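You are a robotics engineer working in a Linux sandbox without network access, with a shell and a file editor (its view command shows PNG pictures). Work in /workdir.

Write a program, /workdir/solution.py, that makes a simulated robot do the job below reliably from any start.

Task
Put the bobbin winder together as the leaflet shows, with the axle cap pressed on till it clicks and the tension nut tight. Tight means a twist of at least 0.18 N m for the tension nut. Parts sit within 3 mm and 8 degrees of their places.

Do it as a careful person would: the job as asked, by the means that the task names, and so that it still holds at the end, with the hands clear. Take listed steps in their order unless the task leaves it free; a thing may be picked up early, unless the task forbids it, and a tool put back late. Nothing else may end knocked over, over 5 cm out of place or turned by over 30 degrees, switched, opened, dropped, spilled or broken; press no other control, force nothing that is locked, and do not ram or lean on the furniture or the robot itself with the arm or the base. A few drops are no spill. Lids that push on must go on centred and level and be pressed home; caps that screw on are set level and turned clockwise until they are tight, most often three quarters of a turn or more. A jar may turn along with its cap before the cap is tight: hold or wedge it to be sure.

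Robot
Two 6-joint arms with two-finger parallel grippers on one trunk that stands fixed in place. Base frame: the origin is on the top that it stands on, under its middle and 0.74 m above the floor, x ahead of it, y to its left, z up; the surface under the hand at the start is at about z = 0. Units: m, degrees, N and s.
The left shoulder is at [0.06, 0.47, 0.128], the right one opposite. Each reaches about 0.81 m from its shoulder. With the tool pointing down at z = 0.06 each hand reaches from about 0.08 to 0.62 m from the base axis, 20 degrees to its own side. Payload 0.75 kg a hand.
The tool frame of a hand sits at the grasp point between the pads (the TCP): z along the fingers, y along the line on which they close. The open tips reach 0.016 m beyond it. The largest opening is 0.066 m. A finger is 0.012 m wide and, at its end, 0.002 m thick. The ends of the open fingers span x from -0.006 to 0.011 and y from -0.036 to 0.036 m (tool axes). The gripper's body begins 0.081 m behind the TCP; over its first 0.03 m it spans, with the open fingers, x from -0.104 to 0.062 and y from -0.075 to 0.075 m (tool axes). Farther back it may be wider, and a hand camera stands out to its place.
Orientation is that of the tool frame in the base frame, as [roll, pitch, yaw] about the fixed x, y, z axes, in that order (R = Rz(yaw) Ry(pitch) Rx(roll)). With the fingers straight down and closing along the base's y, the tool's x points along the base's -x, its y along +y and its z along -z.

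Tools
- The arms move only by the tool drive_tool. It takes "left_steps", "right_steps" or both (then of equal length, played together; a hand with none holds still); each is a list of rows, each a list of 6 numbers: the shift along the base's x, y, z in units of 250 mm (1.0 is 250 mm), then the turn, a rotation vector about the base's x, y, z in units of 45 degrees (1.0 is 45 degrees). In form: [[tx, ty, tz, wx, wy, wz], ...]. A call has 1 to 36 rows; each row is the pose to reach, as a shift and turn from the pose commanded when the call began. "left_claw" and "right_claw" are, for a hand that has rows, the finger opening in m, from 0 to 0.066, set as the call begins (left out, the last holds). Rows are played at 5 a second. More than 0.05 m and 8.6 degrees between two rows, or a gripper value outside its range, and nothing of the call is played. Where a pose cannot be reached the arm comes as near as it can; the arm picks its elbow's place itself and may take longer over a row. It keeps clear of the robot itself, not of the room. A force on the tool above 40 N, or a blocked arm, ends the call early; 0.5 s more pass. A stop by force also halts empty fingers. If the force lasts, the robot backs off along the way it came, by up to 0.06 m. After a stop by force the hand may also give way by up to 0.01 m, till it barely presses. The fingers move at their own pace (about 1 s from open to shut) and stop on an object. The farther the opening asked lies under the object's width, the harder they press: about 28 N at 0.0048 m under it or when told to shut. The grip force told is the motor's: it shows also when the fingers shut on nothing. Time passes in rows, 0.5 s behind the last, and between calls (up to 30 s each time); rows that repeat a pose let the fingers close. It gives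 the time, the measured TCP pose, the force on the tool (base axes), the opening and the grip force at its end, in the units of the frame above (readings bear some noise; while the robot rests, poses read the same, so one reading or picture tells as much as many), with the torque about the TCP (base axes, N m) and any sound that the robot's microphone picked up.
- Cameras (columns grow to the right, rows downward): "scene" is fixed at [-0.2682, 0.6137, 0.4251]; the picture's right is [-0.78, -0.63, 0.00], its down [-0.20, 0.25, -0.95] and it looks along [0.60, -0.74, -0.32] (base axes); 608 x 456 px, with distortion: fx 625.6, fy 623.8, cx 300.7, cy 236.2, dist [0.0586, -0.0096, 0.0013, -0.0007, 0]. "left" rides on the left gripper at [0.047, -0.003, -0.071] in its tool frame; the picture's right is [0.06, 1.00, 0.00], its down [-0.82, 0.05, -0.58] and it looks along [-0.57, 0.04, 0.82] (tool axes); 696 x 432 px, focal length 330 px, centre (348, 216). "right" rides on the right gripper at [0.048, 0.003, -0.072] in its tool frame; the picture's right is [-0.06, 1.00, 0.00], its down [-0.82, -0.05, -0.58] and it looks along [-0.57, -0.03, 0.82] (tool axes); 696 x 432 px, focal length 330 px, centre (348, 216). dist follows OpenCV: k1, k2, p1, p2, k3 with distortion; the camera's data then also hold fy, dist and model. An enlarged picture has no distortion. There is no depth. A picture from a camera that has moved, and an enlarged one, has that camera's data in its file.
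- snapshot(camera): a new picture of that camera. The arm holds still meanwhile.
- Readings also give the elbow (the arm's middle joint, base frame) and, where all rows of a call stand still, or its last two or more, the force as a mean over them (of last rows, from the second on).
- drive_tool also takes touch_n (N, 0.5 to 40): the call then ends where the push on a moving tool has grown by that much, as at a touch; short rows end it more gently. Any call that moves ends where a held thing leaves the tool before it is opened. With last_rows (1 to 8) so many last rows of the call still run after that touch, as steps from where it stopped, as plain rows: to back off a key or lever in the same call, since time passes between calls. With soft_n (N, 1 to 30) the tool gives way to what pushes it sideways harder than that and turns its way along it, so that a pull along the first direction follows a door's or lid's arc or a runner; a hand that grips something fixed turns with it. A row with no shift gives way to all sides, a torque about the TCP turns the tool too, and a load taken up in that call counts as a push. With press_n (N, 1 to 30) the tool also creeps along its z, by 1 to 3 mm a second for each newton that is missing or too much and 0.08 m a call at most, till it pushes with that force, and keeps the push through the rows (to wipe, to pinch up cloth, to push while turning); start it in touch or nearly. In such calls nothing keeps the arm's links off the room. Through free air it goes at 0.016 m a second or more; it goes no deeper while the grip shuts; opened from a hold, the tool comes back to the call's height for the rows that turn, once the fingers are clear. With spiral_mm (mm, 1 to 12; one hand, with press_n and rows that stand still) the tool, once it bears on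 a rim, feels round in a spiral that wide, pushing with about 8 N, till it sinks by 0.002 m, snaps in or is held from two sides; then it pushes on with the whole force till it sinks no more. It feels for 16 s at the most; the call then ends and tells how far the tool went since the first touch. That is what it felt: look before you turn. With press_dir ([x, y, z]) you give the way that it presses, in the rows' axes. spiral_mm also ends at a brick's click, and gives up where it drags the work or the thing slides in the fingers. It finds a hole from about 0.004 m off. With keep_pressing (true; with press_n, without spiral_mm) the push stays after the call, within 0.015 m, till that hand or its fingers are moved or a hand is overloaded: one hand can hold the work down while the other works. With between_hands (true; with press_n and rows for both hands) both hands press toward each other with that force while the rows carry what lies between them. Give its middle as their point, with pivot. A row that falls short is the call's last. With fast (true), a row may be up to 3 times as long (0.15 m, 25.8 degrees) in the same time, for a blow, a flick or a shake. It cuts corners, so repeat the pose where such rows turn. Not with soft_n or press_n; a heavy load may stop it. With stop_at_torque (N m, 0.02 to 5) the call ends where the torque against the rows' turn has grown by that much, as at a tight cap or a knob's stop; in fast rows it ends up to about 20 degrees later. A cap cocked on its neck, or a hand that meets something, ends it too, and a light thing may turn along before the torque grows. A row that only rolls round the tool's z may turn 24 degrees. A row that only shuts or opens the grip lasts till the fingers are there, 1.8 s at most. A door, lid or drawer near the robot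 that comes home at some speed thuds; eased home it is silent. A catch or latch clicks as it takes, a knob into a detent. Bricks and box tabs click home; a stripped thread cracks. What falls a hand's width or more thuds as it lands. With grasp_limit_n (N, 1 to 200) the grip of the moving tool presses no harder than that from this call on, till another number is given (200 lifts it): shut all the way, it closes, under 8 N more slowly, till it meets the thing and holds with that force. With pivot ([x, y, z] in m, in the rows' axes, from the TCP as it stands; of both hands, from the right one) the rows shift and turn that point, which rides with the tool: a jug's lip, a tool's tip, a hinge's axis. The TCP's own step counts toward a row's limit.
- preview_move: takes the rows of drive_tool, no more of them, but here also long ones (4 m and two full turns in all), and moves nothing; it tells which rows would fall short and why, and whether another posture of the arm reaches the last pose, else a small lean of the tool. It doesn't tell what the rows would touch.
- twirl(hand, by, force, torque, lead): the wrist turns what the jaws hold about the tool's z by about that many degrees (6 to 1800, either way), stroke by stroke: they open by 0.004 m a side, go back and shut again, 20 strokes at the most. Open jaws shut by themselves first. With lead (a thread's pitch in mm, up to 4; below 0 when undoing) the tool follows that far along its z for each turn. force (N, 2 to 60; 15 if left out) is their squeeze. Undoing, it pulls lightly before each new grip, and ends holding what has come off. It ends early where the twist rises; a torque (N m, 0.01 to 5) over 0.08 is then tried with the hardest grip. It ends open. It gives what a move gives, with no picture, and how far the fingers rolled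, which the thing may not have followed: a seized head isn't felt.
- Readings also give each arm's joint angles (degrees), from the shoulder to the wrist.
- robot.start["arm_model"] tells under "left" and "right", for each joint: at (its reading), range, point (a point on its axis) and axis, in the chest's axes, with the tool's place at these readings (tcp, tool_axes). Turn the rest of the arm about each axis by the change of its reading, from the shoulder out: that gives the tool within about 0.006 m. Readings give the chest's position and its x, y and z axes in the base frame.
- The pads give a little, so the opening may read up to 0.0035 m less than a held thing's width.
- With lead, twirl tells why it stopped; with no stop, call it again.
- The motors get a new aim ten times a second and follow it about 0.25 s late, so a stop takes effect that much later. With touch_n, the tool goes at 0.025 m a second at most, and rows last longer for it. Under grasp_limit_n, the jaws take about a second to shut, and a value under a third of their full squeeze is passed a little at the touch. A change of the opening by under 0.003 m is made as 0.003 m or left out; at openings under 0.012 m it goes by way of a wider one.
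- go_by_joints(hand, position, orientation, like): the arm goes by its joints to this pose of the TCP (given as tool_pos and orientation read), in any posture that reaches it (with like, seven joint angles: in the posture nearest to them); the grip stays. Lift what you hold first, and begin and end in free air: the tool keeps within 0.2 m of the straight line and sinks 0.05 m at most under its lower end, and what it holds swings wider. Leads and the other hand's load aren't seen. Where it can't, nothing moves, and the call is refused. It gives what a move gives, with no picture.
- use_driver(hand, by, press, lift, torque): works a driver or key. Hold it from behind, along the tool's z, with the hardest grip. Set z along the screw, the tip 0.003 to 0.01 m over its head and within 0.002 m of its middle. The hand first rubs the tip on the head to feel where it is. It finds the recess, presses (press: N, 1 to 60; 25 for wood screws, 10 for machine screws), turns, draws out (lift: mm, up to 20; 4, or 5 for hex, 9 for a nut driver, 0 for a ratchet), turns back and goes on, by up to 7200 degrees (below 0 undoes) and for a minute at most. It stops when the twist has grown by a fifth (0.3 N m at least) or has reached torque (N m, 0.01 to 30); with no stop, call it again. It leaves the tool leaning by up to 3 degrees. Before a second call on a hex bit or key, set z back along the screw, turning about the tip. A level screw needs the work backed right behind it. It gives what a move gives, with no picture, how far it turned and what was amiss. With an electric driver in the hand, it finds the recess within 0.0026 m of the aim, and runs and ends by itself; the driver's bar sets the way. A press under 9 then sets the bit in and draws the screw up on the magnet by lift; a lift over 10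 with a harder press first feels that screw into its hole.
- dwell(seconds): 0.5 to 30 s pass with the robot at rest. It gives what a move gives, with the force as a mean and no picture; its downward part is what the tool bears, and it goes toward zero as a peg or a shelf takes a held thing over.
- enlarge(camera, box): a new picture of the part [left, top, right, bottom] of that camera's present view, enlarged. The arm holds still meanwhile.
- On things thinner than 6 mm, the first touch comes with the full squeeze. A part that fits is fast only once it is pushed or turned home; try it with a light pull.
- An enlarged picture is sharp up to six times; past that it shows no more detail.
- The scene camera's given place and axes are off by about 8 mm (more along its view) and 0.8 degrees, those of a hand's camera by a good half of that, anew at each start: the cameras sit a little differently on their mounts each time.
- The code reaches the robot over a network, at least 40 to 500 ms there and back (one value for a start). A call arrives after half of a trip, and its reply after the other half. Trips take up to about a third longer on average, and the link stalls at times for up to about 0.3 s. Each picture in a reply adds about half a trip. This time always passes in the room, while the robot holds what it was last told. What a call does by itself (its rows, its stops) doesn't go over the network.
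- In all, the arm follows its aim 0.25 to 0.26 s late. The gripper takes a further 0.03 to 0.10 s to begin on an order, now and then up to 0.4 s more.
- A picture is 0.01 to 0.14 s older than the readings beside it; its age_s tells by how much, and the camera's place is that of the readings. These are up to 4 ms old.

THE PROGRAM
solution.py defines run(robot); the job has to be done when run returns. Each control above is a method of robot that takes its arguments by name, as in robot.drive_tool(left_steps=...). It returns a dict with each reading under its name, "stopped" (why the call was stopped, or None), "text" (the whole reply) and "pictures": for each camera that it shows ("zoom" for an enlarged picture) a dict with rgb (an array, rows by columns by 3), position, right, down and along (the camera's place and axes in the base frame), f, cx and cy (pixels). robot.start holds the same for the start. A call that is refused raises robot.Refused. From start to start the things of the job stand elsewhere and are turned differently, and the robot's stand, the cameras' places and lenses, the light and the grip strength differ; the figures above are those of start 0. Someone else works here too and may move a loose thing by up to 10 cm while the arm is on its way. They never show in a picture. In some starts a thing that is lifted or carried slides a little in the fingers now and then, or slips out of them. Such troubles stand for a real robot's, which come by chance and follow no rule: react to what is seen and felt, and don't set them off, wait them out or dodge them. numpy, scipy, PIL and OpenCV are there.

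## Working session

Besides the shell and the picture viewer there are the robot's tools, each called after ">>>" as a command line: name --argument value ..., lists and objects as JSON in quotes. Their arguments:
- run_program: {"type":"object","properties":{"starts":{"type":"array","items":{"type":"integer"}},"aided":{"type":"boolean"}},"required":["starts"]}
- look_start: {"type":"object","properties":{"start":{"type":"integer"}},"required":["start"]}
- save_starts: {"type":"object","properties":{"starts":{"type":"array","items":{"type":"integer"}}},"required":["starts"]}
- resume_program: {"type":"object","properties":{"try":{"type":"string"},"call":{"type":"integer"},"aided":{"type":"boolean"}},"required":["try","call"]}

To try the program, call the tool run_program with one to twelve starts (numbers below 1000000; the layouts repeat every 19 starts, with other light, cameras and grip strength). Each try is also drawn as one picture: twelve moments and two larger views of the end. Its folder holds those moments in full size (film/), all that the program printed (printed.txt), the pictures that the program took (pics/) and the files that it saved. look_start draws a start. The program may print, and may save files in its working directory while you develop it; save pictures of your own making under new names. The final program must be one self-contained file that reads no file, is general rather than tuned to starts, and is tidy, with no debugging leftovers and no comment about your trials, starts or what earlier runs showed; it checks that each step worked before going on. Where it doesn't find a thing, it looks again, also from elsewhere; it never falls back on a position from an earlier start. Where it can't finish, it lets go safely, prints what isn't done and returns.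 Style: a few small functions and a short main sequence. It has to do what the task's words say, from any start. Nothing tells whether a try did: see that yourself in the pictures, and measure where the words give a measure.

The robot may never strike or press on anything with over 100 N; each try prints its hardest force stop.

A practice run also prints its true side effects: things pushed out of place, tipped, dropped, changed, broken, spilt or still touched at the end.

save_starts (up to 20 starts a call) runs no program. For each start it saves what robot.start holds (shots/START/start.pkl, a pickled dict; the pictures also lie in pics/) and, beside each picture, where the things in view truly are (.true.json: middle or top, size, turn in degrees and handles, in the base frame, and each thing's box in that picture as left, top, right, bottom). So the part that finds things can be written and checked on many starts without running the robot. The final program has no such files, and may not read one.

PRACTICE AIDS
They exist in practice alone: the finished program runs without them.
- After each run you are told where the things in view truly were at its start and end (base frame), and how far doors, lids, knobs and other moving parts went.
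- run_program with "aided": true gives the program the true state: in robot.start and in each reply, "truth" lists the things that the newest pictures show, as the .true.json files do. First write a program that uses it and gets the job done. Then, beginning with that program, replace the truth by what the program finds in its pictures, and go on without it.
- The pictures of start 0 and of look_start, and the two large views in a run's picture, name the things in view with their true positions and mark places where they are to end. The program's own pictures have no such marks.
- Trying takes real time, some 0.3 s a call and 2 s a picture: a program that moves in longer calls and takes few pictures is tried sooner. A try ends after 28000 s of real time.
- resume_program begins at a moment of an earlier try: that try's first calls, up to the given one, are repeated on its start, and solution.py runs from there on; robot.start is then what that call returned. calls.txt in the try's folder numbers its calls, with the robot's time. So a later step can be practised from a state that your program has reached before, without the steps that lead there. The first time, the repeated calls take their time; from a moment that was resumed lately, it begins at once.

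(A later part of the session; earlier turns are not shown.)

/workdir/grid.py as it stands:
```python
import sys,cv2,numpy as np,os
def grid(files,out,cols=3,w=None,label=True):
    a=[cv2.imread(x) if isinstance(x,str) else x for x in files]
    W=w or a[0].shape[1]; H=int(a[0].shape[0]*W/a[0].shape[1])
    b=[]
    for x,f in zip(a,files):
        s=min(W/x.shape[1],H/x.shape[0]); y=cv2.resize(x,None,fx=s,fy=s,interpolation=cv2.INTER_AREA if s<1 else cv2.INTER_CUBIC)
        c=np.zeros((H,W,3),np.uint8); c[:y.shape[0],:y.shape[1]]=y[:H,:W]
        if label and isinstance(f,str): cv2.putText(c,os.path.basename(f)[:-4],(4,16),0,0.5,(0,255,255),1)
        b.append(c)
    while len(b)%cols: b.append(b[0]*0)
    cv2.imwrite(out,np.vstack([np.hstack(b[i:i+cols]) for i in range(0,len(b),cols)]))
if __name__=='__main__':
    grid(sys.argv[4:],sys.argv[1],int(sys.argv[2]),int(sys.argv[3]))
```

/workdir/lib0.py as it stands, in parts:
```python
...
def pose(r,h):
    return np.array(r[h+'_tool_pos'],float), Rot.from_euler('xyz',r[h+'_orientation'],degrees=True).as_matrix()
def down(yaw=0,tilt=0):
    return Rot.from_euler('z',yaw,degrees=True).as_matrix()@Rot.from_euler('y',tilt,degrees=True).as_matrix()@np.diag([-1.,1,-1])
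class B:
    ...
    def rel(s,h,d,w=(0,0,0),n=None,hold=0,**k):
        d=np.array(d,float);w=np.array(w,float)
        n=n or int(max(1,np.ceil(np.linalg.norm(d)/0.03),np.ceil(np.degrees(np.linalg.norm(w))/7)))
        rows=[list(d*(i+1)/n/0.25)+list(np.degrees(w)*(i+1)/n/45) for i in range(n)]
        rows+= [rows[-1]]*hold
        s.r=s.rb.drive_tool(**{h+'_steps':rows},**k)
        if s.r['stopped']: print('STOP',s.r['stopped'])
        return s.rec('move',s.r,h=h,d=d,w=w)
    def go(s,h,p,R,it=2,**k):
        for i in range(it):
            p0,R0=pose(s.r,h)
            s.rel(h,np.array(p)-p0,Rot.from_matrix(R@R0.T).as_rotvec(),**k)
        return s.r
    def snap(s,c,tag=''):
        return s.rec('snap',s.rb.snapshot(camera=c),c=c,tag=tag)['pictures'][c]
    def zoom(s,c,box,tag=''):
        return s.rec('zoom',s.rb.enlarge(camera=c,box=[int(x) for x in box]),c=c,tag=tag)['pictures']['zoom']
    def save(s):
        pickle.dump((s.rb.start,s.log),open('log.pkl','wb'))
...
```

View /workdir/v/a.png

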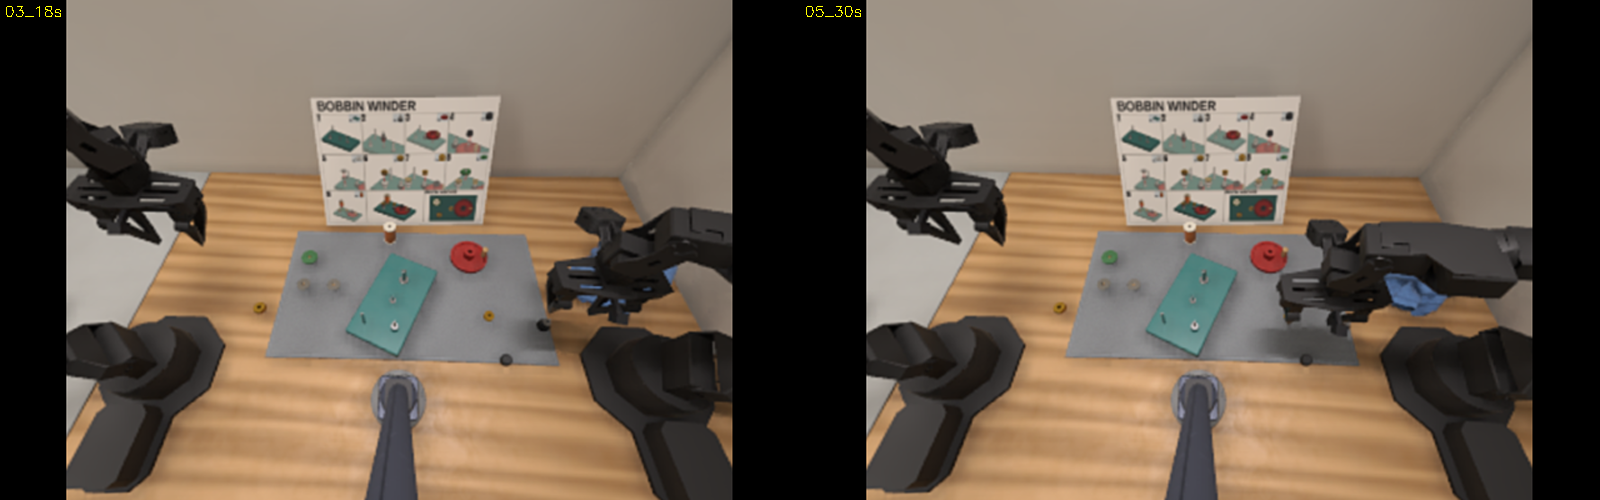

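```bash
cd /workdir; python3 - <<'E'
import pickle,numpy as np
st,log=pickle.load(open('runs/004_start10/log.pkl','rb'))
for k,a,r in log:
    if k=='move':
        ex=[l for l in r['text'].split('\n') if not l.startswith(('left_','right_','clock','chest','head','hardest','stops','left joints','right joints'))]
        if ex: print(r['clock'],ex)
E
```

```text
17.9 ['the right upper arm leant on something, up to 78 N', 'stopped in row 8 (right hand): the arm was blocked (upper arm on something outside); the commanded pose is now the measured one']
19.3 ['the right upper arm leant on something, up to 22 N']
20.2 ['the right upper arm leant on something, up to 27 N']
22.4 ['the right upper arm leant on something, up to 46 N', 'stopped in row 2 (right hand): the arm was blocked (upper arm on something outside); the commanded pose is now the measured one']
23.9 ['the right upper arm leant on something, up to 6 N']
28.8 ["right hand out of reach, approached as far as the arm can: row 1 (row 1: the arm would meet the robot's body; short by 0.007 m and 0.0 degrees)"]
29.8 ["right hand out of reach, approached as far as the arm can: row 1 (row 1: the arm would meet the robot's body; short by 0.023 m and 0.0 degrees)"]
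30.7 ["right hand out of reach, approached as far as the arm can: row 1 (row 1: the arm would meet the robot's body; short by 0.023 m and 0.0 degrees)"]
```

```bash
cd /workdir; cat lib0.py - > solution.py <<'E'
def prev(b,h,poses):
    p0,R0=pose(b.r,h)
    rows=[list((np.array(p)-p0)/0.25)+list(np.degrees(Rot.from_matrix(R@R0.T).as_rotvec())/45) for p,R in poses]
    try: return b.rb.preview_move(**{h+'_steps':rows})
    except b.rb.Refused as e: return {'text':'REFUSED '+str(e)}
def run(robot):
    b=B(robot)
    b.go('left',[0.25,0.3,0.25],down(),1)
    b.go('right',[0.25,-0.2,0.15],down(),2)
    import time
    for p in ([0.082,-0.215,0.02],[0.045,-0.09,0.02],[0.07,-0.305,0.02]):
        for yaw in (0,-45,-90,45,90,135,-135):
            t=time.time()
            r=prev(b,'right',[([0.25,-0.2,0.15],down(yaw)),([p[0],p[1],0.1],down(yaw)),(p,down(yaw))])
            print(p,yaw,r['text'],round(time.time()-t,2))
    print(r.keys())
E
```

```text
(no output)
```

>>> run_program --starts '[10]'

```text
start 10: the program ran to its end; ended at 10 s after 24 calls; force stops 0; side effects: none; picture: runs/005_start10/film.png
truly, at the start (base frame, m): winder base middle [0.205, 0.015, 0.042], turned -24.0 degrees; crank wheel middle [0.33, -0.166, 0.027], turned -90.0 degrees; tyred spindle middle [0.158, -0.306, 0.027], turned 177.0 degrees; brass bobbin middle [0.172, -0.192, 0.02], turned -90.0 degrees; tension disc middle [0.242, 0.228, 0.016], turned -90.0 degrees; tension disc middle [0.242, 0.158, 0.016], turned -90.0 degrees; spool felt middle [0.317, 0.228, 0.017], turned -90.0 degrees; thread spool middle [0.383, 0.031, 0.034], turned 10.0 degrees; axle cap middle [0.082, -0.215, 0.014], turned -168.0 degrees; tension nut middle [0.183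, 0.316, 0.008], turned 147.0 degrees; bobbin winder board middle [0.242, -0.022, 0.009], turned -90.0 degrees; bobbin winder leaflet middle [0.53, -0.002, 0.133], turned -88.0 degrees; blue toddler t-shirt middle [0.289, -0.506, 0.032], its own corners (two of the hem, then the upper outer ends) [[0.368, -0.502, 0.001], [0.296, -0.51, 0.001], [0.24, -0.408, 0.001], [0.344, -0.583, 0.001]], the middle of its top edge [0.205, -0.483, 0.005], 20% lying open
truly, at the end (base frame, m): winder base middle [0.205, 0.015, 0.042], turned -24.0 degrees; crank wheel middle [0.33, -0.166, 0.027], turned -90.0 degrees; tyred spindle middle [0.158, -0.306, 0.027], turned 177.0 degrees; brass bobbin middle [0.172, -0.192, 0.02], turned -90.0 degrees; tension disc middle [0.242, 0.228, 0.016], turned -90.0 degrees; tension disc middle [0.242, 0.158, 0.016], turned -90.0 degrees; spool felt middle [0.317, 0.228, 0.017], turned -90.0 degrees; thread spool middle [0.383, 0.031, 0.034], turned 10.0 degrees; axle cap middle [0.082, -0.215, 0.014], turned -168.0 degrees; tension nut middle [0.183, 0.316, 0.008], turned 147.0 degrees; bobbin winder board middle [0.242, -0.022, 0.009], turned -90.0 degrees; blue toddler t-shirt middle [0.289, -0.506, 0.032], its own corners (two of the hem, then the upper outer ends) [[0.368, -0.502, 0.001], [0.296, -0.51, 0.001], [0.24, -0.408, 0.001], [0.344, -0.583, 0.001]], the middle of its top edge [0.205, -0.483, 0.005], 20% lying open; bobbin winder leaflet middle [0.53, -0.002, 0.133], turned -88.0 degrees
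t by 0.105 m and 0.0 degrees; no clear posture reaches the last pose from here) 0.44
[0.045, -0.09, 0.02] 135 right hand would fall short: row 2, 3 (row 2: the arm would meet the robot's body; short by 0.108 m and 0.0 degrees; no clear posture reaches the last pose from here) 0.49
[0.045, -0.09, 0.02] -135 right hand would fall short: row 1, 2, 3 (row 1: joint 6 at its end (1 is at the shoulder); short by 0.002 m and 15.0 degrees; no clear posture reaches the last pose from here) 0.39
[0.07, -0.305, 0.02] 0 right hand would fall short: row 2, 3 (row 2: the arm would meet the robot's body; short by 0.047 m and 0.0 degrees; no clear posture reaches the last pose from here; it does with the tool turned by [-21.0, 21.0, 0.0] degrees about the base axes) 0.31
[0.07, -0.305, 0.02] -45 right hand would fall short: row 2, 3 (row 2: the arm would meet the robot's body; short by 0.054 m and 0.0 degrees; no clear posture reaches the last pose from here; it does with the tool turned by [-21.0, 21.0, 0.0] degrees about the base axes) 0.33
[0.07, -0.305, 0.02] -90 right hand would fall short: row 2, 3 (row 2: the arm would meet the robot's body; short by 0.054 m and 0.0 degrees; no clear posture reaches the last pose from here; it does with the tool turned by [0.0, 15.0, 0.0] degrees about the base axes) 0.34
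[0.07, -0.305, 0.02] 45 right hand would fall short: row 2, 3 (row 2: the arm would meet the robot's body; short by 0.043 m and 0.0 degrees; no clear posture reaches the last pose from here; it does with the tool turned by [0.0, 15.0, 0.0] degrees about the base axes) 0.3
[0.07, -0.305, 0.02] 90 right hand would fall short: row 2, 3 (row 2: the arm would meet the robot's body; short by 0.04 m and 0.0 degrees; no clear posture reaches the last pose from here; it does with the tool turned by [0.0, 15.0, 0.0] degrees about the base axes) 0.35
[0.07, -0.305, 0.02] 135 right hand would fall short: row 2, 3 (row 2: the arm would meet the robot's body; short by 0.038 m and 0.0 degrees; no clear posture reaches the last pose from here; it does with the tool turned by [-21.0, 21.0, 0.0] degrees about the base axes) 0.37
[0.07, -0.305, 0.02] -135 right hand would fall short: row 1, 2, 3 (row 1: joint 6 at its end (1 is at the shoulder); short by 0.002 m and 15.0 degrees; no clear posture reaches the last pose from here; it does with the tool turned by [0.0, 15.0, 0.0] degrees about the base axes) 0.34
dict_keys(['stopped', 'text', 'right hand would fall short', 'pictures'])
```

```bash
cd /workdir; cat runs/005*/printed.txt
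```

```text
[0.082, -0.215, 0.02] 0 right hand would fall short: row 2, 3 (row 2: the arm would meet the robot's body; short by 0.047 m and 0.0 degrees; no clear posture reaches the last pose from here; it does with the tool turned by [0.0, 15.0, 0.0] degrees about the base axes) 0.29
[0.082, -0.215, 0.02] -45 right hand would fall short: row 2, 3 (row 2: the arm would meet the robot's body; short by 0.051 m and 0.0 degrees; no clear posture reaches the last pose from here; it does with the tool turned by [0.0, 15.0, 0.0] degrees about the base axes) 0.32
[0.082, -0.215, 0.02] -90 right hand would fall short: row 2, 3 (row 2: the arm would meet the robot's body; short by 0.051 m and 0.0 degrees; no clear posture reaches the last pose from here; it does with the tool turned by [0.0, 15.0, 0.0] degrees about the base axes) 0.63
[0.082, -0.215, 0.02] 45 right hand would fall short: row 2, 3 (row 2: the arm would meet the robot's body; short by 0.044 m and 0.0 degrees; no clear posture reaches the last pose from here; it does with the tool turned by [0.0, 15.0, 0.0] degrees about the base axes) 0.29
[0.082, -0.215, 0.02] 90 right hand would fall short: row 2, 3 (row 2: the arm would meet the robot's body; short by 0.041 m and 0.0 degrees; no clear posture reaches the last pose from here; it does with the tool turned by [0.0, 15.0, 0.0] degrees about the base axes) 0.33
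[0.082, -0.215, 0.02] 135 right hand would fall short: row 2, 3 (row 2: the arm would meet the robot's body; short by 0.04 m and 0.0 degrees; no clear posture reaches the last pose from here; it does with the tool turned by [0.0, 15.0, 0.0] degrees about the base axes) 0.36
[0.082, -0.215, 0.02] -135 right hand would fall short: row 1, 2, 3 (row 1: joint 6 at its end (1 is at the shoulder); short by 0.002 m and 15.0 degrees; no clear posture reaches the last pose from here; it does with the tool turned by [11.0, 11.0, 0.0] degrees about the base axes) 0.29
[0.045, -0.09, 0.02] 0 right hand would fall short: row 2, 3 (row 2: the arm would meet the robot's body; short by 0.114 m and 0.0 degrees; no clear posture reaches the last pose from here) 0.28
[0.045, -0.09, 0.02] -45 right hand would fall short: row 2, 3 (row 2: the arm would meet the robot's body; short by 0.118 m and 0.0 degrees; no clear posture reaches the last pose from here) 0.37
[0.045, -0.09, 0.02] -90 right hand would fall short: row 2, 3 (row 2: the arm would meet the robot's body; short by 0.117 m and 0.0 degrees; no clear posture reaches the last pose from here) 0.37
[0.045, -0.09, 0.02] 45 right hand would fall short: row 2, 3 (row 2: the arm would meet the robot's body; short by 0.11 m and 0.0 degrees; no clear posture reaches the last pose from here) 0.34
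[0.045, -0.09, 0.02] 90 right hand would fall short: row 2, 3 (row 2: the arm would meet the robot's body; short by 0.105 m and 0.0 degrees; no clear posture reaches the last pose from here) 0.44
[0.045, -0.09, 0.02] 135 right hand would fall short: row 2, 3 (row 2: the arm would meet the robot's body; short by 0.108 m and 0.0 degrees; no clear posture reaches the last pose from here) 0.49
[0.045, -0.09, 0.02] -135 right hand would fall short: row 1, 2, 3 (row 1: joint 6 at its end (1 is at the shoulder); short by 0.002 m and 15.0 degrees; no clear posture reaches the last pose from here) 0.39
[0.07, -0.305, 0.02] 0 right hand would fall short: row 2, 3 (row 2: the arm would meet the robot's body; short by 0.047 m and 0.0 degrees; no clear posture reaches the last pose from here; it does with the tool turned by [-21.0, 21.0, 0.0] degrees about the base axes) 0.31
[0.07, -0.305, 0.02] -45 right hand would fall short: row 2, 3 (row 2: the arm would meet the robot's body; short by 0.054 m and 0.0 degrees; no clear posture reaches the last pose from here; it does with the tool turned by [-21.0, 21.0, 0.0] degrees about the base axes) 0.33
[0.07, -0.305, 0.02] -90 right hand would fall short: row 2, 3 (row 2: the arm would meet the robot's body; short by 0.054 m and 0.0 degrees; no clear posture reaches the last pose from here; it does with the tool turned by [0.0, 15.0, 0.0] degrees about the base axes) 0.34
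[0.07, -0.305, 0.02] 45 right hand would fall short: row 2, 3 (row 2: the arm would meet the robot's body; short by 0.043 m and 0.0 degrees; no clear posture reaches the last pose from here; it does with the tool turned by [0.0, 15.0, 0.0] degrees about the base axes) 0.3
[0.07, -0.305, 0.02] 90 right hand would fall short: row 2, 3 (row 2: the arm would meet the robot's body; short by 0.04 m and 0.0 degrees; no clear posture reaches the last pose from here; it does with the tool turned by [0.0, 15.0, 0.0] degrees about the base axes) 0.35
[0.07, -0.305, 0.02] 135 right hand would fall short: row 2, 3 (row 2: the arm would meet the robot's body; short by 0.038 m and 0.0 degrees; no clear posture reaches the last pose from here; it does with the tool turned by [-21.0, 21.0, 0.0] degrees about the base axes) 0.37
[0.07, -0.305, 0.02] -135 right hand would fall short: row 1, 2, 3 (row 1: joint 6 at its end (1 is at the shoulder); short by 0.002 m and 15.0 degrees; no clear posture reaches the last pose from here; it does with the tool turned by [0.0, 15.0, 0.0] degrees about the base axes) 0.34
dict_keys(['stopped', 'text', 'right hand would fall short', 'pictures'])
```

```bash
cd /workdir; cat lib0.py - > solution.py <<'E'
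import re
def prev(b,h,poses):
    p0,R0=pose(b.r,h)
    rows=[list((np.array(p)-p0)/0.25)+list(np.degrees(Rot.from_matrix(R@R0.T).as_rotvec())/45) for p,R in poses]
    try: return b.rb.preview_move(**{h+'_steps':rows})
    except b.rb.Refused as e: return {'text':'REFUSED '+str(e)}
def run(robot):
    b=B(robot)
    b.go('left',[0.25,0.3,0.25],down(),1)
    b.go('right',[0.25,-0.2,0.15],down(),3)
    xs=np.arange(0.22,-0.03,-0.01)
    seen=set()
    for yaw,tilt in ((0,0),(90,0),(0,15),(0,30),(0,45),(0,60)):
        for z in (0.015,0.08,0.2):
            if tilt and z>0.1: continue
            out=[]
            for y in (0.1,0.05,0,-0.05,-0.1,-0.15,-0.2,-0.25,-0.3,-0.35):
                r=prev(b,'right',[([x,y,z],down(yaw,tilt)) for x in xs])
                m=re.search(r'row (\d+): ([^;]*);',r['text'])
                if m:
                    out.append('%.2f%s'%(xs[int(m.group(1))-1]+0.01,'' if 'body' in m.group(2) else '*'))
                    if m.group(2) not in seen: seen.add(m.group(2)); 
                else: out.append('ok')
            print(yaw,tilt,z,' '.join(out))
    print(seen)
E
```

```text
(no output)
```

>>> run_program --starts '[10]' --aided true

```text
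start 10: the program ran to its end; ended at 40 s after 144 calls; force stops 0; side effects: none; picture: runs/006_start10/film.png
truly, at the start (base frame, m): winder base middle [0.205, 0.015, 0.042], turned -24.0 degrees; crank wheel middle [0.33, -0.166, 0.027], turned -90.0 degrees; tyred spindle middle [0.158, -0.306, 0.027], turned 177.0 degrees; brass bobbin middle [0.172, -0.192, 0.02], turned -90.0 degrees; tension disc middle [0.242, 0.228, 0.016], turned -90.0 degrees; tension disc middle [0.242, 0.158, 0.016], turned -90.0 degrees; spool felt middle [0.317, 0.228, 0.017], turned -90.0 degrees; thread spool middle [0.383, 0.031, 0.034], turned 10.0 degrees; axle cap middle [0.082, -0.215, 0.014], turned -168.0 degrees; tension nut middle [0.183, 0.316, 0.008], turned 147.0 degrees; bobbin winder board middle [0.242, -0.022, 0.009], turned -90.0 degrees; bobbin winder leaflet middle [0.53, -0.002, 0.133], turned -88.0 degrees; blue toddler t-shirt middle [0.289, -0.506, 0.032], its own corners (two of the hem, then the upper outer ends) [[0.368, -0.502, 0.001], [0.296, -0.51, 0.001], [0.24, -0.408, 0.001], [0.344, -0.583, 0.001]], the middle of its top edge [0.205, -0.483, 0.005], 20% lying open
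truly, at the end (base frame, m): winder base middle [0.205, 0.015, 0.042], turned -24.0 degrees; crank wheel middle [0.33, -0.166, 0.027], turned -90.0 degrees; tyred spindle middle [0.158, -0.306, 0.027], turned 177.0 degrees; brass bobbin middle [0.172, -0.192, 0.02], turned -90.0 degrees; tension disc middle [0.242, 0.228, 0.016], turned -90.0 degrees; tension disc middle [0.242, 0.158, 0.016], turned -90.0 degrees; spool felt middle [0.317, 0.228, 0.017], turned -90.0 degrees; thread spool middle [0.383, 0.031, 0.034], turned 10.0 degrees; axle cap middle [0.082, -0.215, 0.014], turned -168.0 degrees; tension nut middle [0.183, 0.316, 0.008], turned 147.0 degrees; bobbin winder board middle [0.242, -0.022, 0.009], turned -90.0 degrees; blue toddler t-shirt middle [0.289, -0.506, 0.032], its own corners (two of the hem, then the upper outer ends) [[0.368, -0.502, 0.001], [0.296, -0.51, 0.001], [0.24, -0.408, 0.001], [0.344, -0.583, 0.001]], the middle of its top edge [0.205, -0.483, 0.005], 20% lying open; bobbin winder leaflet middle [0.53, -0.002, 0.133], turned -88.0 degrees
0 0 0.015 0.20 0.19 0.18 0.17 0.15 0.14 0.13 0.12 0.11 0.19
0 0 0.08 0.23* 0.19 0.18 0.17 0.15 0.14 0.13 0.12 0.11 0.16
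0 0 0.2 0.23* 0.19 0.18 0.17 0.15 0.14 0.13 0.12 0.11 0.10
90 0 0.015 0.19 0.18 0.17 0.16 0.15 0.14 0.12 0.11 0.10 0.18
90 0 0.08 0.23* 0.18 0.17 0.16 0.15 0.14 0.12 0.11 0.10 0.09
90 0 0.2 0.23* 0.23* 0.17 0.16 0.15 0.14 0.12 0.11 0.10 0.09
0 15 0.015 0.23* 0.14 0.13 0.11 0.10 0.09 0.08 0.07 0.06 0.18
0 15 0.08 0.23* 0.14 0.13 0.11 0.10 0.09 0.08 0.07 0.06 0.16
0 30 0.015 0.23* 0.09 0.08 0.07 0.05 0.04 0.03 0.02 0.07 0.17
0 30 0.08 0.23* 0.09 0.08 0.07 0.05 0.04 0.03 0.02 0.01 0.16
0 45 0.015 0.23* 0.07 0.06 0.07 0.03 -0.00 -0.01 ok 0.07 0.16
0 45 0.08 0.23* 0.05 0.04 0.05 0.01 -0.00 -0.01 ok ok 0.16
0 60 0.015 0.23* 0.23* 0.06 0.07 0.02 ok ok ok 0.06 0.15
0 60 0.08 0.23* 0.23* 0.04 0.05 ok ok ok ok ok 0.15
{"the arm would meet the robot's body", 'the arm is stretched', 'joint 2 at its end (1 is at the shoulder)'}
```

```bash
cd /workdir; cat lib0.py - > solution.py <<'E'
import re
def prev(b,h,poses):
    p0,R0=pose(b.r,h)
    rows=[list((np.array(p)-p0)/0.25)+list(np.degrees(Rot.from_matrix(R@R0.T).as_rotvec())/45) for p,R in poses]
    try: return b.rb.preview_move(**{h+'_steps':rows})
    except b.rb.Refused as e: return {'text':'REFUSED '+str(e)}
def run(robot):
    b=B(robot)
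    b.go('left',[0.25,0.25,0.2],down(),2)
    b.go('right',[0.25,-0.25,0.2],down(),2)
    for h,s in (('right',1),('left',-1)):
        for rad in (0.25,0.35,0.45):
            az=np.arange(66,102,1.)
            P=[([0.06+rad*np.cos(np.radians(a)),s*(-0.47+rad*np.sin(np.radians(a))),0.06],down()) for a in az]
            print(h,rad,prev(b,h,P)['text'].replace(', ',',')[:400])
        for a in (80,90,100,110,130):
            rad=.25
            print(h,a,prev(b,h,[([0.06+rad*np.cos(np.radians(a)),s*(-0.47+rad*np.sin(np.radians(a))),0.06],down())])['text'][20:])
    try:
        r=robot.go_by_joints(hand='right',position=[0.07,-0.22,0.15],orientation=[180,0,180]); print(r['text'])
    except robot.Refused as e: print('REF',e)
E
```

```text
(no output)
```

>>> run_program --starts '[8]' --aided true

```text
start 8: the program ran to its end; ended at 11 s after 21 calls; force stops 0; side effects: none; picture: runs/007_start8/film.png
truly, at the start (base frame, m): winder base middle [0.213, 0.019, 0.042], turned 180.0 degrees; crank wheel middle [0.341, -0.159, 0.027], turned -89.0 degrees; tyred spindle middle [0.089, -0.266, 0.027], turned 151.0 degrees; brass bobbin middle [0.172, -0.143, 0.02], turned -88.0 degrees; tension disc middle [0.227, 0.279, 0.016], turned -88.0 degrees; tension disc middle [0.23, 0.209, 0.016], turned -88.0 degrees; spool felt middle [0.302, 0.282, 0.017], turned -88.0 degrees; thread spool middle [0.184, 0.157, 0.034], turned -75.0 degrees; axle cap middle [0.086, -0.201, 0.014], turned -171.0 degrees; tension nut middle [0.399, 0.274, 0.011], turned -22.0 degrees; bobbin winder leaflet middle [0.522, 0.028, 0.133], turned -90.0 degrees; bobbin winder board middle [0.236, 0.029, 0.009], turned -88.0 degrees; blue toddler t-shirt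 middle [0.289, -0.456, 0.032], its own corners (two of the hem, then the upper outer ends) [[0.368, -0.452, 0.001], [0.296, -0.46, 0.001], [0.24, -0.358, 0.001], [0.344, -0.533, 0.001]], the middle of its top edge [0.205, -0.433, 0.005], 20% lying open
truly, at the end (base frame, m): winder base middle [0.213, 0.019, 0.042], turned 180.0 degrees; crank wheel middle [0.341, -0.159, 0.027], turned -89.0 degrees; tyred spindle middle [0.089, -0.266, 0.027], turned 151.0 degrees; brass bobbin middle [0.172, -0.143, 0.02], turned -88.0 degrees; tension disc middle [0.227, 0.279, 0.016], turned -88.0 degrees; tension disc middle [0.23, 0.209, 0.016], turned -88.0 degrees; spool felt middle [0.302, 0.282, 0.017], turned -88.0 degrees; thread spool middle [0.184, 0.157, 0.034], turned -75.0 degrees; axle cap middle [0.086, -0.201, 0.014], turned -171.0 degrees; tension nut middle [0.399, 0.274, 0.011], turned -22.0 degrees; blue toddler t-shirt middle [0.289, -0.456, 0.032], its own corners (two of the hem, then the upper outer ends) [[0.368, -0.452, 0.001], [0.296, -0.46, 0.001], [0.24, -0.358, 0.001], [0.344, -0.533, 0.001]], the middle of its top edge [0.205, -0.433, 0.005], 20% lying open; bobbin winder board middle [0.236, 0.029, 0.009], turned -88.0 degrees; bobbin winder leaflet middle [0.522, 0.028, 0.133], turned -90.0 degrees
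aches the last pose from here; it does with the tool turned by [-11.0, 11.0, 0.0] degrees about the base axes)
right 90 l short: row 1 (row 1: the arm would meet the robot's body; short by 0.074 m and 0.0 degrees; no clear posture reaches the last pose from here; it does with the tool turned by [0.0, 30.0, 0.0] degrees about the base axes)
right 100 l short: row 1 (row 1: the arm would meet the robot's body; short by 0.12 m and 0.0 degrees; no clear posture reaches the last pose from here)
right 110 l short: row 1 (row 1: the arm would meet the robot's body; short by 0.16 m and 0.0 degrees; no clear posture reaches the last pose from here)
right 130 l short: row 1 (row 1: the arm would meet the robot's body; short by 0.231 m and 0.0 degrees; no clear posture reaches the last pose from here)
left 0.25 left hand would fall short: row 13,14,15,16,17,18,19,20,21,22,23,24,25,26,27,28,29,30,31,32,33,34,35,36 (row 13: the arm would meet the robot's body; short by 0.007 m and 0.0 degrees; no clear posture reaches the last pose from here)
left 0.35 left hand would fall short: row 12,13,14,15,16,17,18,19,20,21,22,23,24,25,26,27,28,29,30,31,32,33,34,35,36 (row 12: the arm would meet the robot's body; short by 0.003 m and 0.0 degrees; no clear posture reaches the last pose from here)
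left 0.45 left hand would fall short: row 12,13,14,15,16,17,18,19,20,21,22,23,24,25,26,27,28,29,30,31,32,33,34,35,36 (row 12: the arm would meet the robot's body; short by 0.004 m and 0.0 degrees; no clear posture reaches the last pose from here)
left 80  short: row 1 (row 1: the arm would meet the robot's body; short by 0.023 m and 0.0 degrees; no clear posture reaches the last pose from here; it does with the tool turned by [-11.0, 11.0, 0.0] degrees about the base axes)
left 90  short: row 1 (row 1: the arm would meet the robot's body; short by 0.074 m and 0.0 degrees; no clear posture reaches the last pose from here; it does with the tool turned by [-21.0, 21.0, -1.0] degrees about the base axes)
left 100  short: row 1 (row 1: the arm would meet the robot's body; short by 0.118 m and 0.0 degrees; no clear posture reaches the last pose from here)
left 110  short: row 1 (row 1: the arm would meet the robot's body; short by 0.158 m and 0.0 degrees; no clear posture reaches the last pose from here)
left 130  short: row 1 (row 1: the arm would meet the robot's body; short by 0.229 m and 0.0 degrees; no clear posture reaches the last pose from here)
REF it found no way there; nothing moved
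```

```bash
cd /workdir; cat runs/007*/printed.txt
```

```text
right 0.25 right hand would fall short: row 12,13,14,15,16,17,18,19,20,21,22,23,24,25,26,27,28,29,30,31,32,33,34,35,36 (row 12: the arm would meet the robot's body; short by 0.004 m and 0.0 degrees; no clear posture reaches the last pose from here)
right 0.35 right hand would fall short: row 12,13,14,15,16,17,18,19,20,21,22,23,24,25,26,27,28,29,30,31,32,33,34,35,36 (row 12: the arm would meet the robot's body; short by 0.004 m and 0.0 degrees; no clear posture reaches the last pose from here)
right 0.45 right hand would fall short: row 12,13,14,15,16,17,18,19,20,21,22,23,24,25,26,27,28,29,30,31,32,33,34,35,36 (row 12: the arm would meet the robot's body; short by 0.005 m and 0.0 degrees; no clear posture reaches the last pose from here)
right 80 l short: row 1 (row 1: the arm would meet the robot's body; short by 0.023 m and 0.0 degrees; no clear posture reaches the last pose from here; it does with the tool turned by [-11.0, 11.0, 0.0] degrees about the base axes)
right 90 l short: row 1 (row 1: the arm would meet the robot's body; short by 0.074 m and 0.0 degrees; no clear posture reaches the last pose from here; it does with the tool turned by [0.0, 30.0, 0.0] degrees about the base axes)
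right 100 l short: row 1 (row 1: the arm would meet the robot's body; short by 0.12 m and 0.0 degrees; no clear posture reaches the last pose from here)
right 110 l short: row 1 (row 1: the arm would meet the robot's body; short by 0.16 m and 0.0 degrees; no clear posture reaches the last pose from here)
right 130 l short: row 1 (row 1: the arm would meet the robot's body; short by 0.231 m and 0.0 degrees; no clear posture reaches the last pose from here)
left 0.25 left hand would fall short: row 13,14,15,16,17,18,19,20,21,22,23,24,25,26,27,28,29,30,31,32,33,34,35,36 (row 13: the arm would meet the robot's body; short by 0.007 m and 0.0 degrees; no clear posture reaches the last pose from here)
left 0.35 left hand would fall short: row 12,13,14,15,16,17,18,19,20,21,22,23,24,25,26,27,28,29,30,31,32,33,34,35,36 (row 12: the arm would meet the robot's body; short by 0.003 m and 0.0 degrees; no clear posture reaches the last pose from here)
left 0.45 left hand would fall short: row 12,13,14,15,16,17,18,19,20,21,22,23,24,25,26,27,28,29,30,31,32,33,34,35,36 (row 12: the arm would meet the robot's body; short by 0.004 m and 0.0 degrees; no clear posture reaches the last pose from here)
left 80  short: row 1 (row 1: the arm would meet the robot's body; short by 0.023 m and 0.0 degrees; no clear posture reaches the last pose from here; it does with the tool turned by [-11.0, 11.0, 0.0] degrees about the base axes)
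left 90  short: row 1 (row 1: the arm would meet the robot's body; short by 0.074 m and 0.0 degrees; no clear posture reaches the last pose from here; it does with the tool turned by [-21.0, 21.0, -1.0] degrees about the base axes)
left 100  short: row 1 (row 1: the arm would meet the robot's body; short by 0.118 m and 0.0 degrees; no clear posture reaches the last pose from here)
left 110  short: row 1 (row 1: the arm would meet the robot's body; short by 0.158 m and 0.0 degrees; no clear posture reaches the last pose from here)
left 130  short: row 1 (row 1: the arm would meet the robot's body; short by 0.229 m and 0.0 degrees; no clear posture reaches the last pose from here)
REF it found no way there; nothing moved
```

```bash
cd /workdir
cat >> lib0.py <<'E'
def proj(p,c):
    d=np.array(c)-p['position']; return np.array([p['cx']+p['f']*d@p['right']/(d@p['along']), p['cy']+p['f']*d@p['down']/(d@p['along'])])
def zoomat(b,h,p,c,mag,tag=''):
    u,v=proj(p,c); H,W=p['rgb'].shape[:2]; w=W/2/mag; hh=H/2/mag
    u=np.clip(u,w,W-w); v=np.clip(v,hh,H-hh)
    return b.zoom(h,[u-w,v-hh,u+w,v+hh],tag)
def lookpose(c,yaw,tilt,dist,up=12):
    R=down(yaw,tilt); cam=np.array([0.047,0,-0.071]); a=np.radians(35-up)
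    d=np.array([-np.sin(a),0,np.cos(a)])
    return np.array(c)-R@(cam+d*dist),R
E
cat lib0.py - > solution.py <<'E'
def run(robot):
    b=B(robot)
    T={t['name']:t for t in robot.start['truth']}
    c=np.array(T['winder base']['centre']); Rb=Rot.from_euler('z',T['winder base']['yaw'],degrees=True).as_matrix()
    pins=[c+Rb@np.array(q) for q in ([0.05,0,0.0],[-0.007,0,-0.005],[-0.062,-0.031,0.0],[-0.078,0.031,0.01])]
    b.go('left',[0.25,0.3,0.25],down(),1)
    for h,views in (('right',[(0,0,.22),(90,0,.24),(90,-30,.24),(45,-20,.22),(-45,10,.22)]),('left',[(-90,-35,.24),(0,10,.2),(-45,-15,.22)])):
        for yaw,tilt,dist in views:
            p,R=lookpose(c-[0,0,0.01],yaw,tilt,dist)
            p0,_=pose(b.r,h)
            b.go(h,[p[0],p[1],max(p[2],0.17)],R,1)
            b.go(h,p,R,1)
            print(h,yaw,tilt,p,pose(b.r,h)[0],b.r[h+'_joint angles'])
            pic=b.snap(h,'base')
            zoomat(b,h,pic,c,1.5,'base')
            for q in pins: zoomat(b,h,pic,q,4,'pin')
            b.rel(h,[0,0,max(0.01,0.17-p[2])])
        b.go(h,[0.28,-0.3 if h=='right' else .3,0.25],down(),1)
    b.save()
E
```

```text
(no output)
```

>>> run_program --starts '[3]' --aided true

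```text
start 3: the program ran to its end; ended at 47 s after 75 calls; force stops 0; side effects: none; picture: runs/008_start3/film.png
truly, at the start (base frame, m): winder base middle [0.292, -0.022, 0.042], turned -90.0 degrees; crank wheel middle [0.372, -0.238, 0.027], turned -110.0 degrees; tyred spindle middle [0.183, -0.088, 0.027], turned -105.0 degrees; brass bobbin middle [0.222, -0.192, 0.02], turned -90.0 degrees; tension disc middle [0.292, 0.228, 0.016], turned -90.0 degrees; tension disc middle [0.292, 0.158, 0.016], turned -90.0 degrees; spool felt middle [0.367, 0.228, 0.017], turned -90.0 degrees; thread spool middle [0.426, 0.203, 0.034], turned 70.0 degrees; axle cap middle [0.197, -0.011, 0.014], turned -30.0 degrees; tension nut middle [0.153, 0.124, 0.014], turned -60.0 degrees; bobbin winder board middle [0.292, -0.022, 0.009], turned -90.0 degrees; bobbin winder leaflet middle [0.577, -0.017, 0.133], turned -92.0 degrees
truly, at the end (base frame, m): winder base middle [0.292, -0.022, 0.042], turned -90.0 degrees; crank wheel middle [0.372, -0.238, 0.027], turned -110.0 degrees; tyred spindle middle [0.183, -0.088, 0.027], turned -105.0 degrees; brass bobbin middle [0.222, -0.192, 0.02], turned -90.0 degrees; tension disc middle [0.292, 0.228, 0.016], turned -90.0 degrees; tension disc middle [0.292, 0.158, 0.016], turned -90.0 degrees; spool felt middle [0.367, 0.228, 0.017], turned -90.0 degrees; thread spool middle [0.426, 0.203, 0.034], turned 70.0 degrees; axle cap middle [0.197, -0.011, 0.014], turned -30.0 degrees; tension nut middle [0.153, 0.124, 0.014], turned -60.0 degrees; blue toddler t-shirt middle [0.339, -0.506, 0.032], its own corners (two of the hem, then the upper outer ends) [[0.418, -0.502, 0.001], [0.346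, -0.51, 0.001], [0.29, -0.408, 0.001], [0.394, -0.583, 0.001]], the middle of its top edge [0.255, -0.483, 0.005], 20% lying open; bobbin winder board middle [0.292, -0.022, 0.009], turned -90.0 degrees; bobbin winder leaflet middle [0.577, -0.017, 0.133], turned -92.0 degrees
right 0 0 [ 0.25303915 -0.022       0.16351107] [ 0.2526 -0.0214  0.1614] [66.8, 26.8, 0.0, 64.7, -0.1, 88.6, 66.7]
right 90 0 [ 0.292      -0.06877547  0.18192116] [ 0.2942 -0.07    0.1839] [59.5, 21.2, 0.0, 69.3, 0.4, 89.6, -30.7]
right 90 -30 [ 0.292      -0.13746933  0.1384478 ] [ 0.2901 -0.14    0.1454] [44.8, -3.0, 0.0, 115.4, 28.9, 47.9, -61.4]
right 45 -20 [ 0.23430669 -0.07969331  0.14225459] [ 0.2331 -0.0754  0.1493] [70.2, 3.7, 0.0, 103.3, -10.4, 54.5, 29.5]
right -45 10 [ 0.28101701 -0.01101701  0.1682786 ] [ 0.2819 -0.0068  0.1593] [60.8, 31.0, 0.0, 58.6, 9.3, 88.3, 106.5]
left -90 -35 [0.292      0.10230747 0.12797892] [0.2999 0.1012 0.136 ] [46.6, 2.9, 0.0, 112.0, 35.4, 42.8, -64.9]
left 0 10 [ 0.28096673 -0.022       0.1487912 ] [ 0.2742 -0.0225  0.1348] [63.3, 48.1, 0.0, 32.9, 8.9, 105.5, 64.6]
left -45 -15 [0.24132105 0.02867895 0.14894613] [0.2391 0.0301 0.1491] [70.4, 14.9, 0.0, 86.7, -6.7, 65.2, 26.6]
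```

```bash
cd /workdir; cat runs/008*/printed.txt; python3 grid.py v/a.png 6 330 $(ls runs/008*/pics/*.png | grep -v 000_ | sort)
```

```text
right 0 0 [ 0.25303915 -0.022       0.16351107] [ 0.2526 -0.0214  0.1614] [66.8, 26.8, 0.0, 64.7, -0.1, 88.6, 66.7]
right 90 0 [ 0.292      -0.06877547  0.18192116] [ 0.2942 -0.07    0.1839] [59.5, 21.2, 0.0, 69.3, 0.4, 89.6, -30.7]
right 90 -30 [ 0.292      -0.13746933  0.1384478 ] [ 0.2901 -0.14    0.1454] [44.8, -3.0, 0.0, 115.4, 28.9, 47.9, -61.4]
right 45 -20 [ 0.23430669 -0.07969331  0.14225459] [ 0.2331 -0.0754  0.1493] [70.2, 3.7, 0.0, 103.3, -10.4, 54.5, 29.5]
right -45 10 [ 0.28101701 -0.01101701  0.1682786 ] [ 0.2819 -0.0068  0.1593] [60.8, 31.0, 0.0, 58.6, 9.3, 88.3, 106.5]
left -90 -35 [0.292      0.10230747 0.12797892] [0.2999 0.1012 0.136 ] [46.6, 2.9, 0.0, 112.0, 35.4, 42.8, -64.9]
left 0 10 [ 0.28096673 -0.022       0.1487912 ] [ 0.2742 -0.0225  0.1348] [63.3, 48.1, 0.0, 32.9, 8.9, 105.5, 64.6]
left -45 -15 [0.24132105 0.02867895 0.14894613] [0.2391 0.0301 0.1491] [70.4, 14.9, 0.0, 86.7, -6.7, 65.2, 26.6]
```

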